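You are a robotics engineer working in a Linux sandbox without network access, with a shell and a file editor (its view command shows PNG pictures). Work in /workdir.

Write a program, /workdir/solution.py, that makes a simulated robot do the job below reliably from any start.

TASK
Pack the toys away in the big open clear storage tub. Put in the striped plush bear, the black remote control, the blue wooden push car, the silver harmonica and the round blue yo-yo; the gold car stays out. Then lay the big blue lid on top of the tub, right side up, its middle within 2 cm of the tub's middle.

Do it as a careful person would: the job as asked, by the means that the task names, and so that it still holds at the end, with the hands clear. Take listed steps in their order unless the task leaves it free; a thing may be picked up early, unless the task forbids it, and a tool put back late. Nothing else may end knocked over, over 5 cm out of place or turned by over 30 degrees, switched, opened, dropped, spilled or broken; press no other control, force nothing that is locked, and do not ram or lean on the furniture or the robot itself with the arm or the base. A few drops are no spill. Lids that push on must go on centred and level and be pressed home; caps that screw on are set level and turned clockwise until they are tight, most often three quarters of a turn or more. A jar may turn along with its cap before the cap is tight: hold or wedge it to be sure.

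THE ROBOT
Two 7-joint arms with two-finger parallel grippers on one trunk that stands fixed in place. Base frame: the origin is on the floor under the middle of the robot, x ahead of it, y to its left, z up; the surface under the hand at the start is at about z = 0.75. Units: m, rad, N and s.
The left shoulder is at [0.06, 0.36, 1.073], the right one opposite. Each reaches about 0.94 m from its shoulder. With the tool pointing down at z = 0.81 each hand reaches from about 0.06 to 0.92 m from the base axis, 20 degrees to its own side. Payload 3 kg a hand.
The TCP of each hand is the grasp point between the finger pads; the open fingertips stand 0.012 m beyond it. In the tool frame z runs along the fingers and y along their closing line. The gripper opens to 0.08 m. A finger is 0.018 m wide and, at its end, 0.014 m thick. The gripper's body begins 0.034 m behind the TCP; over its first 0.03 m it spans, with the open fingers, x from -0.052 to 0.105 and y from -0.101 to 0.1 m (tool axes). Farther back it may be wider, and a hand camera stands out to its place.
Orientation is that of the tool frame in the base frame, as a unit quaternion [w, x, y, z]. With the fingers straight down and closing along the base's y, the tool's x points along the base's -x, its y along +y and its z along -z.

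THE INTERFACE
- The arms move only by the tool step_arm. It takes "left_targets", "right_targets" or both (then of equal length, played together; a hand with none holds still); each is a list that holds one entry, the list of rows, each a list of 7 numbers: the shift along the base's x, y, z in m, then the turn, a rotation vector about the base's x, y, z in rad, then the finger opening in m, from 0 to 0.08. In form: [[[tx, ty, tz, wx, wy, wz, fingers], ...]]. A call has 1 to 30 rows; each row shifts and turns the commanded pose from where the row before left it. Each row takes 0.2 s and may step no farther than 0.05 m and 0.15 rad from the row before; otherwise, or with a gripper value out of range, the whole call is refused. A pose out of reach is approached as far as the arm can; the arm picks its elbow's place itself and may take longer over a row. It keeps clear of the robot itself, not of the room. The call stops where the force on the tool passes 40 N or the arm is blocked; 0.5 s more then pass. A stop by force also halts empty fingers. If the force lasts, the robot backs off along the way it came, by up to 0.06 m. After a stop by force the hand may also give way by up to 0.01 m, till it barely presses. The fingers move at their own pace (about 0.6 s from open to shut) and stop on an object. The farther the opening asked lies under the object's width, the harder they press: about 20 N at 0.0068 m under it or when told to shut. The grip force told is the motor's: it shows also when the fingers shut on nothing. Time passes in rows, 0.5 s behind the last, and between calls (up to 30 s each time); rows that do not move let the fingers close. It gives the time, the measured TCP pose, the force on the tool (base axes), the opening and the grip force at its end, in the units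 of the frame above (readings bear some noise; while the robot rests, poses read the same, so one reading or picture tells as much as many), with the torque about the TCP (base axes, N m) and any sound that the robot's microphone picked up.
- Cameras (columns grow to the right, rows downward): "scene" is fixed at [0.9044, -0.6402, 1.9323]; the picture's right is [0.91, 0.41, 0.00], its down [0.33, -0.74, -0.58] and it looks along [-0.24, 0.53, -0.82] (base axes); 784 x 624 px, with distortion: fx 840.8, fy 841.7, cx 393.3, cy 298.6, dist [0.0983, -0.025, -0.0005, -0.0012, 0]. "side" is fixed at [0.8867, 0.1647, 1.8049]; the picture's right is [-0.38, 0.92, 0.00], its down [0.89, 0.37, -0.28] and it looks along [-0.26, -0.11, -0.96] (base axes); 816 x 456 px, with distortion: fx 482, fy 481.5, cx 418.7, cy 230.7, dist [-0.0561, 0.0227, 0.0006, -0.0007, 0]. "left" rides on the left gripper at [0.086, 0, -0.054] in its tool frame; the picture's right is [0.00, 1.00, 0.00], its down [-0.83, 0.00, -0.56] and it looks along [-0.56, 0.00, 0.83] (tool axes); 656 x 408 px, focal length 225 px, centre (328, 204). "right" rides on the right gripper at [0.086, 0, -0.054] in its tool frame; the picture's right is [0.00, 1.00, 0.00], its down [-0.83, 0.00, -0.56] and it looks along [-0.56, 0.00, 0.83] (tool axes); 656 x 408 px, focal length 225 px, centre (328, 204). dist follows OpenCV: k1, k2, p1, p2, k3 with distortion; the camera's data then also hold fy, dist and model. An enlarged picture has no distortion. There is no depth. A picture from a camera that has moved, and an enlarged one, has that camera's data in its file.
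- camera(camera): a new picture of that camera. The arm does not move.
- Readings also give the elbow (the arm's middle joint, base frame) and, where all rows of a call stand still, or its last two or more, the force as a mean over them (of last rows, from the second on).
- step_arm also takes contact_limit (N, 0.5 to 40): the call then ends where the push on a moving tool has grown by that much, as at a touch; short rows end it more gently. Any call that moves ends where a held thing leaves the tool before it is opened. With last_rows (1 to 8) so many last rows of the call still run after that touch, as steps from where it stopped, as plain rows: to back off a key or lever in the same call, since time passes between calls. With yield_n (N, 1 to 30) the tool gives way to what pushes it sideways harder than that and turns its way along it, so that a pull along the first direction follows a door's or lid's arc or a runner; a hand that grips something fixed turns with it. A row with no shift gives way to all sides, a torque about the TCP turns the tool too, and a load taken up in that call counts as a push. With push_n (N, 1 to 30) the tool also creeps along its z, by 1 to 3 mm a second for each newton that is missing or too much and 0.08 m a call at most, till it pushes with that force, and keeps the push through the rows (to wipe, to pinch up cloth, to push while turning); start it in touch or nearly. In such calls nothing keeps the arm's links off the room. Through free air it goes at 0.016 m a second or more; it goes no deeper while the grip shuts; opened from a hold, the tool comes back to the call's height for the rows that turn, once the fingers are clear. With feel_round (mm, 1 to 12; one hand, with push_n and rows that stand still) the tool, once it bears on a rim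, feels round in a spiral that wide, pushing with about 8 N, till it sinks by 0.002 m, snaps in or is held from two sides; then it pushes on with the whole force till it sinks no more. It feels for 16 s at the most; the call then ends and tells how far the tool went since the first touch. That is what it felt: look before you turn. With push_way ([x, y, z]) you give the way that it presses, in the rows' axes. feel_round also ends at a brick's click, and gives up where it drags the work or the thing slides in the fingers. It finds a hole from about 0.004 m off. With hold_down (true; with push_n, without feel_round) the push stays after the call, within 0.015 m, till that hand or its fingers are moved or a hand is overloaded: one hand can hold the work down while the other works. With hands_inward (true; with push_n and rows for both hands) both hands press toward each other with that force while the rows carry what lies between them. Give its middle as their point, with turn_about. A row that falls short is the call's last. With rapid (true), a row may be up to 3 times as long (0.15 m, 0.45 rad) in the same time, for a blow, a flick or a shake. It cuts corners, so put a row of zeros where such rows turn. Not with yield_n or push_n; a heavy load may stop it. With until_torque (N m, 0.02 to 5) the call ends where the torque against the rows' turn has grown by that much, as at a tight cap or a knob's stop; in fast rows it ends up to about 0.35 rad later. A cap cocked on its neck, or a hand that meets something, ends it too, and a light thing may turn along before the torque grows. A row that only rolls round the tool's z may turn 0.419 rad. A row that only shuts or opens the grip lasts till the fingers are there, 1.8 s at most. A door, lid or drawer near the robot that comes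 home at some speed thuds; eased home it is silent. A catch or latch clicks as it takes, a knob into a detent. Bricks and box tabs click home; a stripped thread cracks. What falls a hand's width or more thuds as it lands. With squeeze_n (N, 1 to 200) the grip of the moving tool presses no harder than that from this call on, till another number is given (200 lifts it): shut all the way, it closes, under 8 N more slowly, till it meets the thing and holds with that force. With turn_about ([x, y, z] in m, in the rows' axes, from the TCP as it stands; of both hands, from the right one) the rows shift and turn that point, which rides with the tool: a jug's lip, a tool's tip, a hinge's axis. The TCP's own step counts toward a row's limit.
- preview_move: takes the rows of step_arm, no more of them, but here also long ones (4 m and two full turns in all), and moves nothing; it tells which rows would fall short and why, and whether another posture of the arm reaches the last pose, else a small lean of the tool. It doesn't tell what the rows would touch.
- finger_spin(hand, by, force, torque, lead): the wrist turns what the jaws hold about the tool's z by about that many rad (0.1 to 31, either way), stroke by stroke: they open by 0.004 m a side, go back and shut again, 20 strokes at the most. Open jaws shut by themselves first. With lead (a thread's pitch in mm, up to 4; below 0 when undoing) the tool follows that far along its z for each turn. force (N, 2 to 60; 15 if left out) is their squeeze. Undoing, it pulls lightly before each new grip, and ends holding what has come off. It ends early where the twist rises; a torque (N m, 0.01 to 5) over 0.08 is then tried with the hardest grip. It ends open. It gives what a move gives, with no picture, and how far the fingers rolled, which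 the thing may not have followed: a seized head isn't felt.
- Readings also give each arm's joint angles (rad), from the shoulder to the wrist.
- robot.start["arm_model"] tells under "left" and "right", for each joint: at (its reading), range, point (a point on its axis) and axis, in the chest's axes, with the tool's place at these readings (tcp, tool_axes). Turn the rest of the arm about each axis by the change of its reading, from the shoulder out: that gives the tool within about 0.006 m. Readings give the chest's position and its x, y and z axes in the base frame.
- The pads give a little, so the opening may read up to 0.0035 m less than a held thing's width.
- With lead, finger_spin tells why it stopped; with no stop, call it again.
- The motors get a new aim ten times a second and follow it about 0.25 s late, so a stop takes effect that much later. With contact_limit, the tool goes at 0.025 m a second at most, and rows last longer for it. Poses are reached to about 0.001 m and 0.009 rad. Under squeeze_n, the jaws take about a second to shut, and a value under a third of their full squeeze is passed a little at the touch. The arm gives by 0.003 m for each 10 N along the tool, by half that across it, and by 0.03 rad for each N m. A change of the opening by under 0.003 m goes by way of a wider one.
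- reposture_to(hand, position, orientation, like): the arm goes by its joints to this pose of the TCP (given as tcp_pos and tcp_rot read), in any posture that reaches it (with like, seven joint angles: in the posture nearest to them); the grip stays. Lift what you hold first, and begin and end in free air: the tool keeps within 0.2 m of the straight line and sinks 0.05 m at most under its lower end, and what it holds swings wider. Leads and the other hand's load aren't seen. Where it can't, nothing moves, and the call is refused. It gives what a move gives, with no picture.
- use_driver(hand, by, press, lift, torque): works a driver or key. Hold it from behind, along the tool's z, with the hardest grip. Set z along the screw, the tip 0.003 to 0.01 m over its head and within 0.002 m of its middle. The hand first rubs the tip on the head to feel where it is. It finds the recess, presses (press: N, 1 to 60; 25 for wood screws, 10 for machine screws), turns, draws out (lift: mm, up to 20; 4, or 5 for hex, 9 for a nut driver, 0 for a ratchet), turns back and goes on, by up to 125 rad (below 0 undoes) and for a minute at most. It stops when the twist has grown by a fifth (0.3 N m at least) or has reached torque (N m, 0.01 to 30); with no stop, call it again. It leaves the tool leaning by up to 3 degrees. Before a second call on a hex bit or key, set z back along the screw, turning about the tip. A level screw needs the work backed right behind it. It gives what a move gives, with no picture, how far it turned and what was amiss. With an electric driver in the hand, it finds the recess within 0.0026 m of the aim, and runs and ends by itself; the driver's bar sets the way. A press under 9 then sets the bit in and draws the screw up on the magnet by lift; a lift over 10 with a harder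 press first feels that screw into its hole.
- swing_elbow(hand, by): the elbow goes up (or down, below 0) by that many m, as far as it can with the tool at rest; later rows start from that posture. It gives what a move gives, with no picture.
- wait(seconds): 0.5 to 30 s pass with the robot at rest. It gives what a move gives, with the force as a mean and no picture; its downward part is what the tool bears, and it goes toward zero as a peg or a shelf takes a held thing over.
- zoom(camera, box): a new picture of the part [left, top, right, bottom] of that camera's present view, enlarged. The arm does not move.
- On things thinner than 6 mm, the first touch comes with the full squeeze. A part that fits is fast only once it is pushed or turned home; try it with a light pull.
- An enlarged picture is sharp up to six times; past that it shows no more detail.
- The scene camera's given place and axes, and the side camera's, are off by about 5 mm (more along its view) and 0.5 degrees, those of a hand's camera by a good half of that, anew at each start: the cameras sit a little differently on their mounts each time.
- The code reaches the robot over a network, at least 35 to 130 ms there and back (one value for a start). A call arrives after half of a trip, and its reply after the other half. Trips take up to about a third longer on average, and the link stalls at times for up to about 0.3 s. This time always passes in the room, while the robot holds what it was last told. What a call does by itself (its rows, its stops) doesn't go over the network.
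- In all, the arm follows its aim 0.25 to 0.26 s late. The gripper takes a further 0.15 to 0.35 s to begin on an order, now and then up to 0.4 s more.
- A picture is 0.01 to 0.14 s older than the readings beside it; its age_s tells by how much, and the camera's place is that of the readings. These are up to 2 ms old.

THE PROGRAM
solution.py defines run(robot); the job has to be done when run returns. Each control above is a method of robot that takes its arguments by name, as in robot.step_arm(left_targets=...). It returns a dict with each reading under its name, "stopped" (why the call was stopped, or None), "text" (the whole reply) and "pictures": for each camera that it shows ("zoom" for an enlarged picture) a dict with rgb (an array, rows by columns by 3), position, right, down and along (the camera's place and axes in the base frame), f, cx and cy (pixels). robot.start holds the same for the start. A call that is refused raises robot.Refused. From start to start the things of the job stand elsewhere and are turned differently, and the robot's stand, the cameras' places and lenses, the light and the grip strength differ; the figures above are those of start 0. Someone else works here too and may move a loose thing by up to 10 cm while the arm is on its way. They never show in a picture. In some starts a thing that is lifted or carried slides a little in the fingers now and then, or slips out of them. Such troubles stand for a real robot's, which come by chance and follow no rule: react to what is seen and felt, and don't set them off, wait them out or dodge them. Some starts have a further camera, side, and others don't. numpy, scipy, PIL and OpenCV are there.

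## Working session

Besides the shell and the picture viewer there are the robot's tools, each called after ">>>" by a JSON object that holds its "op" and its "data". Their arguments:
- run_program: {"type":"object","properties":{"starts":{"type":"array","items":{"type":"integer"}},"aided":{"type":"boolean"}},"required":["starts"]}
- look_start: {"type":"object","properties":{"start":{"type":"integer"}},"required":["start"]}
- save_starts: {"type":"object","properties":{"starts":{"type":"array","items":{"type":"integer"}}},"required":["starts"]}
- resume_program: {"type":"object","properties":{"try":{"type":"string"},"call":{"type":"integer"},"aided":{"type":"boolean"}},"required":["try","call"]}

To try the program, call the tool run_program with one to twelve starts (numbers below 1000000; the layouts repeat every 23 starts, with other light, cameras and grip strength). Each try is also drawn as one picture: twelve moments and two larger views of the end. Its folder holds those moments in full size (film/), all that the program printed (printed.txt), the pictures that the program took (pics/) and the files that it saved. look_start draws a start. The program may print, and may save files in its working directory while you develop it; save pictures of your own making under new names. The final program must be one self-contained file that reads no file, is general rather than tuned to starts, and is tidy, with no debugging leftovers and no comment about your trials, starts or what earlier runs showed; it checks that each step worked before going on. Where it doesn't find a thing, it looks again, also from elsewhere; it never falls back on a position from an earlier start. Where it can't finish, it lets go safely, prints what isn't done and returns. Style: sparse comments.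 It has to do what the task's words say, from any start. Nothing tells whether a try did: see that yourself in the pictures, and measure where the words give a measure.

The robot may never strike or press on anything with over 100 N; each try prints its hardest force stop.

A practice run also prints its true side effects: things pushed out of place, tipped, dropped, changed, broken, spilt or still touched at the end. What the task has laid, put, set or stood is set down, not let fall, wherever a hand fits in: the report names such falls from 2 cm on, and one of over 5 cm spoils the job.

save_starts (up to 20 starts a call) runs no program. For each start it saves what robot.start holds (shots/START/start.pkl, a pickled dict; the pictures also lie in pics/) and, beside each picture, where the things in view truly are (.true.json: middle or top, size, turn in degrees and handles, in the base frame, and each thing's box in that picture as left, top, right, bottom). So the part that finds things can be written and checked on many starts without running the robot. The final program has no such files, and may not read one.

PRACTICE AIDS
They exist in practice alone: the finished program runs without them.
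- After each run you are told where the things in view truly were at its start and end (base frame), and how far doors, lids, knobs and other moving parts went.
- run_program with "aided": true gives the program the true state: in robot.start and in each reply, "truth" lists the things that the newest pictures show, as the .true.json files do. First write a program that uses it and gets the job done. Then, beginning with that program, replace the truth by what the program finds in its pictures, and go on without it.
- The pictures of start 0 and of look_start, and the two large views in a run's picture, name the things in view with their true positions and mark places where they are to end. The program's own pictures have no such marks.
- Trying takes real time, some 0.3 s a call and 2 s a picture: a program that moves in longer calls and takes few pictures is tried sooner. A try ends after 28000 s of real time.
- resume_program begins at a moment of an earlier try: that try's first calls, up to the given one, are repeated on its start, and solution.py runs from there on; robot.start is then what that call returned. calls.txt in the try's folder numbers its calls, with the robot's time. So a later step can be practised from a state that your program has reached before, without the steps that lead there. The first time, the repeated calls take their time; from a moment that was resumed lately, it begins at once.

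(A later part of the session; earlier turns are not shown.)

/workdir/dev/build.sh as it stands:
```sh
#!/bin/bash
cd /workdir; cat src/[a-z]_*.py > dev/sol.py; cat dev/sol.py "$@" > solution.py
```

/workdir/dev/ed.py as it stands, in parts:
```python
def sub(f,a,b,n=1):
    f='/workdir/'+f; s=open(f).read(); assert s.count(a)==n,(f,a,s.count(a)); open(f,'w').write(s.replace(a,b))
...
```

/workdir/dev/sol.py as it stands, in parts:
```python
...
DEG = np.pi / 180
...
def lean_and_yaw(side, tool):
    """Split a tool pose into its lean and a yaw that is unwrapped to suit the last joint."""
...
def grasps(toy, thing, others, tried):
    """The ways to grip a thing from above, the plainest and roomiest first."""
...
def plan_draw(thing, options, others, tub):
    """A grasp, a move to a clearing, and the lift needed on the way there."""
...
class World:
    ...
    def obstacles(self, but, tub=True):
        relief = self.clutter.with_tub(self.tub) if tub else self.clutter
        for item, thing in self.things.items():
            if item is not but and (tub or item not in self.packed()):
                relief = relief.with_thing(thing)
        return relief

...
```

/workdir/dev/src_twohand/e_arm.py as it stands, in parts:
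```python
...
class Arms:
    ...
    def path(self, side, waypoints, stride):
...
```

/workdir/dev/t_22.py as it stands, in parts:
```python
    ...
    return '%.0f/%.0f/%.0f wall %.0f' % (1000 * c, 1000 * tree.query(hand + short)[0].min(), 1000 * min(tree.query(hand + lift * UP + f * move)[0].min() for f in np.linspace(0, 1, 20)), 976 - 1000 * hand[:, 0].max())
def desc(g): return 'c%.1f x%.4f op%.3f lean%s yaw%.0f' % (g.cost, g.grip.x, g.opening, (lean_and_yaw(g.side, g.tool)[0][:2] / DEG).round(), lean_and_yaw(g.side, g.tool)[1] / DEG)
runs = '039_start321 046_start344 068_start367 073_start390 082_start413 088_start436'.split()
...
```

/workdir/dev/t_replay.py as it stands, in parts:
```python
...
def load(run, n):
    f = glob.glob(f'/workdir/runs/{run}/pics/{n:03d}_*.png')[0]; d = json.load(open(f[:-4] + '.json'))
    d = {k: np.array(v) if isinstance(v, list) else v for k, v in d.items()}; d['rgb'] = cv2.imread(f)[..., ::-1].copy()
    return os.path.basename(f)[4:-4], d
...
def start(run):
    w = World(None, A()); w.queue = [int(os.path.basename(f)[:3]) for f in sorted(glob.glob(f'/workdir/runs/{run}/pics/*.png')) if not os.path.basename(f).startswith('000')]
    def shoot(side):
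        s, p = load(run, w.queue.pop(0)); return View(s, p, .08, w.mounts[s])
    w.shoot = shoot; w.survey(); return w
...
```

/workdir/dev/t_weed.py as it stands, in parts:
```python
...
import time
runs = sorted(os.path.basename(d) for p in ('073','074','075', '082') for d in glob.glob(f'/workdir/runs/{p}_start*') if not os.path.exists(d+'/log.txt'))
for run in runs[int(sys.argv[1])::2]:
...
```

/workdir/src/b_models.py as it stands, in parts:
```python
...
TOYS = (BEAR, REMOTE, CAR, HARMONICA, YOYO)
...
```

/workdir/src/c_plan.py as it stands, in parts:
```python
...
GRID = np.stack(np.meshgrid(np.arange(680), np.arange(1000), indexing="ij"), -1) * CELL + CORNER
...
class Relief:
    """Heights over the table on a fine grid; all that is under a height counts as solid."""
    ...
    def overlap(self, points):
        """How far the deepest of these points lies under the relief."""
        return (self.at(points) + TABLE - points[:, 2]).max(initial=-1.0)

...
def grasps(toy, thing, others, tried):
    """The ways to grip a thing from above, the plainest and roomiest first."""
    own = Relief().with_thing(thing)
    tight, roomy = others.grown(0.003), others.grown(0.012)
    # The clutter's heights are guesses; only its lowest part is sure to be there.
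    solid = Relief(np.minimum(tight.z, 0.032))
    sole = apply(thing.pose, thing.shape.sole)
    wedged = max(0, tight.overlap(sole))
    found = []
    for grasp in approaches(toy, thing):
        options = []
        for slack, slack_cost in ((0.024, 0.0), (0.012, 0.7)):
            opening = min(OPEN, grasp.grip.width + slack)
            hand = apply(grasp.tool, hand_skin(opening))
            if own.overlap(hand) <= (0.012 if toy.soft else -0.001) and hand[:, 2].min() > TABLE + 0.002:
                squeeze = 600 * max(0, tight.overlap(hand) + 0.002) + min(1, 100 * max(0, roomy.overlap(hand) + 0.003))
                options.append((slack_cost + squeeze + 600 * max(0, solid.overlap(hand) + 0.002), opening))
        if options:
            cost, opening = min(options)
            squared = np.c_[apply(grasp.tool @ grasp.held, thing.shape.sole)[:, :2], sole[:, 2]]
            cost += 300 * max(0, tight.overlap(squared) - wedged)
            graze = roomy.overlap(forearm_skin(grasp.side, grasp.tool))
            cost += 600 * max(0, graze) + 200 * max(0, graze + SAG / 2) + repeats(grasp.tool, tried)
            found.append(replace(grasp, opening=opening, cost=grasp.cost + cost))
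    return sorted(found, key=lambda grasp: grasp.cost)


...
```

```bash
cd /workdir; cat runs/092_start436/log.txt | tr -s ' ' | grep -v "reposture\|inspect\|fingers" | cut -c1-170
```

```text
[22/12] survey tub e[0 0] y-0 lid e[ 1 -1 0] y-0 t0/0 s0.93 bear e[0 0 0] y0 t0/None s0.00 car e[0 0 0] y0 t0/0 s0.00 yo-y e[2 0 0] y-0 t0/0 s0.81 cont e[0 0 0] y0 t0/0 s
[29/14] DRAG True yo-yo right cost 13.087 x 0.000 at [ 0.919 -0.113 0.801] lean [ 14. -39.] [-0.03 0.023 0. ]
[37/14] follow {'contact_limit': 2} [ 0.92 -0.112 0.801] goal [ 0.919 -0.113 0.786] [-0.6, -0.4, 0.0] stopped in row 5 (right hand): the force on the tool changed
[37/14] feel left 0.015
[38/14] follow {'push_n': 4, 'push_way': [0, 0, -1]} [ 0.891 -0.089 0.801] goal [ 0.89 -0.089 0.801] [1.6, -2.0, 4.9] None
[45/16] find yo-y e[ 1 -1 0] y-0 t0/0 s0.89
[50/18] TAKE yo-yo right cost 2.710 grip (0.000 0.000 0) lean [ -9. -41.]
[54/19] recheck yo-y e[ 0 -1 0] y-0 t0/0 s0.89 drift 0.005
[56/19] follow {'contact_limit': 3.5} [ 0.89 -0.092 0.778] goal [ 0.89 -0.093 0.779] [-0.6, -0.1, 0.4] None
[57/20] recheck yo-y e[ 0 -1 0] y-0 t0/0 s0.90 drift 0.005
[58/20] width 0.053
[58/20] stow fall 0.013 cost 0.028 rest 0.004
[60/21] track True tub e[ 0 -1] y-0
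[63/21] follow {'contact_limit': 2.5} [0.55 0.012 0.793] goal [0.55 0.012 0.795] [0.5, 0.5, 0.1] None
[65/21] t 444 yo-yo moved [-0.005 0. -0.013] tilt 0
[73/23] cpu 13.166
```

```bash
cd /workdir/dev; ./build.sh; cat > t_cmp10.py <<'E'
import sys, importlib
mod = importlib.import_module(sys.argv[1]); sys.modules['sol'] = mod
from t_replay import *
runs = sorted(os.path.basename(d) for p in ('084','088') for d in glob.glob(f'/workdir/runs/{p}_start*'))
for run in runs:
    try: w = start(run)
    except Exception as e: print(run, 'skip', repr(e)); continue
    for toy in TOYS:
        t = w.things[toy]; o = w.obstacles(toy); G = grasps(toy, t, o, [])
        g = G[0]; d = plan_draw(t, G, o, w.tub) if g.cost > 3 or g.grip.risk else None
        print(run[-3:], int(run[-3:]) % 23, toy.name, 'c%.1f x%.4f' % (g.cost, g.grip.x), (lean_and_yaw(g.side, g.tool)[0][:2] / DEG).round(), d and ('draw c%.1f x%.4f' % (d[0].cost, d[0].grip.x), d[1][:2].round(2).tolist(), round(float(d[2]), 3)), flush=True)
        w.things.pop(toy)
E
(python3 t_cmp10.py v9 > /tmp/o0 & python3 t_cmp10.py sol > /tmp/o1; wait); diff /tmp/o0 /tmp/o1; echo; grep "draw" /tmp/o1
```

```text
9c9
< 417 3 harmonica c23.1 x-0.0340 [16. -3.] ('draw c23.1 x-0.0340', [-0.06, 0.0], 0.002)
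---
> 417 3 harmonica c24.5 x0.0000 [24. -5.] ('draw c24.5 x0.0000', [-0.06, 0.0], 0.002)
12c12
< 418 4 remote control c14.4 x0.0460 [  1. -25.] ('draw c14.7 x0.0460', [-0.1, 0.0], 0.002)
---
> 418 4 remote control c22.0 x0.0460 [  1. -25.] ('draw c22.2 x0.0460', [-0.12, -0.04], 0.002)
25c25
< 420 6 yo-yo c4.8 x0.0000 [-28. -26.] ('draw c4.8 x0.0000', [-0.05, 0.18], 0.002)
---
> 420 6 yo-yo c3.6 x0.0000 [-32. -21.] ('draw c3.6 x0.0000', [-0.07, 0.12], 0.002)
75c75
< 430 16 yo-yo c9.9 x0.0160 [-12. -32.] ('draw c10.5 x0.0145', [-0.14, -0.14], 0.051)
---
> 430 16 yo-yo c9.9 x0.0160 [-12. -32.] ('draw c10.4 x0.0160', [-0.1, 0.1], 0.031)
79c79
< 431 17 harmonica c7.5 x0.0340 [-15. -26.] ('draw c7.5 x0.0340', [-0.04, -0.08], 0.019)
---
> 431 17 harmonica c7.5 x0.0340 [-15. -26.] ('draw c7.5 x0.0340', [-0.01, 0.01], 0.012)
82,83c82,83
< 432 18 remote control c12.3 x0.0240 [ 0. -0.] ('draw c12.3 x0.0240', [-0.04, 0.08], 0.023)
< 432 18 push car c3.0 x0.0440 [  9. -13.] ('draw c3.0 x0.0440', [-0.08, 0.02], 0.002)
---
> 432 18 remote control c21.1 x0.0460 [-8. -1.] ('draw c21.1 x0.0460', [-0.04, 0.08], 0.002)
> 432 18 push car c2.9 x-0.0020 [ 26. -38.] None
95c95
< 434 20 yo-yo c1.5 x0.0000 [-13. -20.] None
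---
> 434 20 yo-yo c1.5 x0.0000 [-10. -22.] None
105c105
< 436 22 yo-yo c14.5 x0.0160 [-14. -44.] ('draw c20.7 x0.0060', [-0.16, -0.1], 0.056)
---
> 436 22 yo-yo c14.5 x0.0160 [-14. -44.] ('draw c14.5 x0.0160', [-0.16, -0.1], 0.053)

416 2 harmonica c6.0 x-0.0340 [ 0. -0.] ('draw c6.0 x-0.0340', [0.06, 0.0], 0.002)
417 3 harmonica c24.5 x0.0000 [24. -5.] ('draw c24.5 x0.0000', [-0.06, 0.0], 0.002)
417 3 yo-yo c3.3 x0.0000 [-12. -32.] ('draw c3.3 x0.0000', [-0.11, -0.1], 0.016)
418 4 remote control c22.0 x0.0460 [  1. -25.] ('draw c22.2 x0.0460', [-0.12, -0.04], 0.002)
420 6 yo-yo c3.6 x0.0000 [-32. -21.] ('draw c3.6 x0.0000', [-0.07, 0.12], 0.002)
421 7 harmonica c5.1 x0.0340 [-16. -18.] ('draw c5.1 x0.0340', [-0.06, 0.24], 0.041)
424 10 push car c6.1 x-0.0090 [ 11. -36.] ('draw c6.1 x-0.0090', [-0.2, -0.13], 0.025)
425 11 harmonica c3.6 x0.0340 [ -2. -16.] ('draw c3.6 x0.0340', [-0.12, -0.08], 0.008)
426 12 remote control c6.3 x0.0240 [ -5. -17.] ('draw c6.3 x0.0240', [-0.09, 0.03], 0.002)
429 15 push car c4.9 x-0.0090 [-20. -32.] ('draw c4.9 x-0.0090', [-0.09, 0.16], 0.002)
429 15 harmonica c2.0 x0.0340 [ 0. -0.] ('draw c2.0 x0.0340', [0.05, -0.02], 0.002)
430 16 yo-yo c9.9 x0.0160 [-12. -32.] ('draw c10.4 x0.0160', [-0.1, 0.1], 0.031)
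431 17 harmonica c7.5 x0.0340 [-15. -26.] ('draw c7.5 x0.0340', [-0.01, 0.01], 0.012)
432 18 remote control c21.1 x0.0460 [-8. -1.] ('draw c21.1 x0.0460', [-0.04, 0.08], 0.002)
432 18 harmonica c3.5 x-0.0340 [  3. -24.] ('draw c3.5 x-0.0340', [-0.14, -0.14], 0.002)
435 21 harmonica c2.0 x-0.0340 [ 0. -0.] ('draw c2.0 x-0.0340', [0.01, -0.02], 0.002)
435 21 yo-yo c6.2 x0.0060 [ -7. -45.] ('draw c6.2 x0.0060', [-0.1, -0.04], 0.019)
436 22 yo-yo c14.5 x0.0160 [-14. -44.] ('draw c14.5 x0.0160', [-0.16, -0.1], 0.053)
438 1 push car c5.7 x-0.0020 [-12. -32.] ('draw c5.7 x-0.0020', [-0.11, -0.03], 0.002)
438 1 harmonica c2.0 x-0.0340 [ 0. -0.] ('draw c2.0 x-0.0340', [0.03, -0.05], 0.002)
```

```bash
cd /workdir/dev; python3 - <<'E'
from ed import *
sub('src/c_plan.py', '''    # The clutter's heights are guesses; only its lowest part is sure to be there.
    solid = Relief(np.minimum(tight.z, 0.032))
''', '')
sub('src/c_plan.py', ' + 600 * max(0, solid.overlap(hand) + 0.002)', '')
E
./build.sh; cat > t_wall.py <<'E'
from t_replay import *
runs = sorted(os.path.basename(d) for p in ('082','084','088') for d in glob.glob(f'/workdir/runs/{p}_start*'))
for run in runs[int(sys.argv[1])::2]:
    w = start(run); L = int(run[-3:]) % 23; seen = {}
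    for f in glob.glob(f'/workdir/shots/{L}/pics/*.true.json'):
        d = json.load(open(f)); d = d if isinstance(d, list) else d.get('things', d)
        for t in d:
            if t['name'] in ('white battery tray', 'sponge', 'plastic cup'): seen[t['name'][-4:]] = t['centre'][:2]
    print(run[-3:], L, 'edge %.3f wall %.3f' % (GRID[:, 0, 0][w.clutter.z.min(1) > .02].min(), GRID[(w.clutter.z > .3)][:, 0].min()), seen, flush=True)
E
(python3 t_wall.py 0 > /tmp/o0 & python3 t_wall.py 1 > /tmp/o1; wait); sort -k2 -n /tmp/o0 /tmp/o1
```

```text
414 0 edge 0.998 wall 1.010 {}
437 0 edge 0.998 wall 1.014 {}
415 1 edge 1.002 wall 1.014 {}
438 1 edge 1.002 wall 1.014 {}
416 2 edge 0.950 wall 0.962 {'tray': [0.56, 0.47]}
417 3 edge 0.998 wall 1.014 {}
418 4 edge 0.954 wall 0.966 {}
419 5 edge 0.950 wall 0.962 {'tray': [0.56, 0.42]}
420 6 edge 0.950 wall 0.962 {'tray': [0.56, 0.47]}
421 7 edge 0.954 wall 0.966 {}
422 8 edge 0.950 wall 0.962 {'tray': [0.56, 0.47]}
423 9 edge 0.950 wall 0.962 {}
424 10 edge 1.002 wall 1.014 {'tray': [0.61, 0.47]}
425 11 edge 0.954 wall 0.966 {'tray': [0.56, 0.42]}
426 12 edge 1.002 wall 1.014 {'tray': [0.61, 0.52]}
404 13 edge 0.998 wall 1.014 {}
427 13 edge 0.994 wall 1.010 {}
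405 14 edge 0.950 wall 0.962 {'tray': [0.56, 0.47]}
428 14 edge 0.954 wall 0.966 {'tray': [0.56, 0.47]}
406 15 edge 1.050 wall 1.062 {}
429 15 edge 1.050 wall 1.062 {}
407 16 edge 0.950 wall 0.962 {'tray': [0.56, 0.42]}
430 16 edge 0.950 wall 0.962 {'tray': [0.56, 0.42]}
408 17 edge 0.950 wall 0.962 {'tray': [0.56, 0.32], ' cup': [0.675, 0.52]}
431 17 edge 0.950 wall 0.962 {'tray': [0.56, 0.32], ' cup': [0.675, 0.52]}
409 18 edge 0.950 wall 0.962 {'tray': [0.56, 0.42]}
432 18 edge 0.950 wall 0.962 {'tray': [0.56, 0.42]}
410 19 edge 0.950 wall 0.962 {}
433 19 edge 0.954 wall 0.966 {}
411 20 edge 0.954 wall 0.966 {'tray': [0.56, 0.52]}
434 20 edge 0.954 wall 0.966 {'tray': [0.56, 0.52]}
412 21 edge 0.954 wall 0.966 {}
435 21 edge 0.950 wall 0.962 {}
413 22 edge 0.950 wall 0.962 {'tray': [0.56, 0.32]}
436 22 edge 0.950 wall 0.962 {'tray': [0.56, 0.32]}
```

```bash
cd /workdir; dev/build.sh; cp solution.py dev/v10.py; rm -rf dev/src_v10; cp -r src dev/src_v10; diff dev/v9.py solution.py; md5sum solution.py
```

```text
256c256
< YOYO = Item("yo-yo", yoyo_shapes(), (0.058, -0.006), lead=0.005)
---
> YOYO = Item("yo-yo", yoyo_shapes(), (0.058, -0.006), lead=0.002)
609a610,611
>         # A round thing is gripped anew, and deeper, before it is lifted.
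>         risk = min(grasp.grip.risk, 2) if thing.shape.round else grasp.grip.risk
624c626
<             total = grasp.cost + cost + 600 * clash + (10 + 8 * grasp.grip.risk ** 2) * lift
---
>             total = grasp.cost + cost + 600 * clash + (10 + 8 * risk ** 2) * lift
645a648,649
>     # Upright or leaning far, the fingertips bear on plastic and skid, which shoots a round thing away.
>     pitches = (15, -15, 30, -30, 42, -42) + (() if shape.round else (0, 52, -52))
647c651
<     for x, yaw, pitch in product(places, np.arange(0, 360, 10) * DEG, (0, 15, -15, 30, -30, 42, -42, 52, -52)):
---
>     for x, yaw, pitch in product(places, np.arange(0, 360, 10) * DEG, pitches):
1253c1257,1259
<     z[PLAN[..., 0] > table.max(initial=0.9)] = 0.4
---
>     # The wall stands a finger's breadth behind the table.
>     for setback, height in ((0, 0.03), (0.014, 0.4)):
>         z = np.maximum(z, height * (PLAN[..., 0] > table.max(initial=0.9) + setback))
9ac09a5222b9e1dc84606a2066140e9f  solution.py
```

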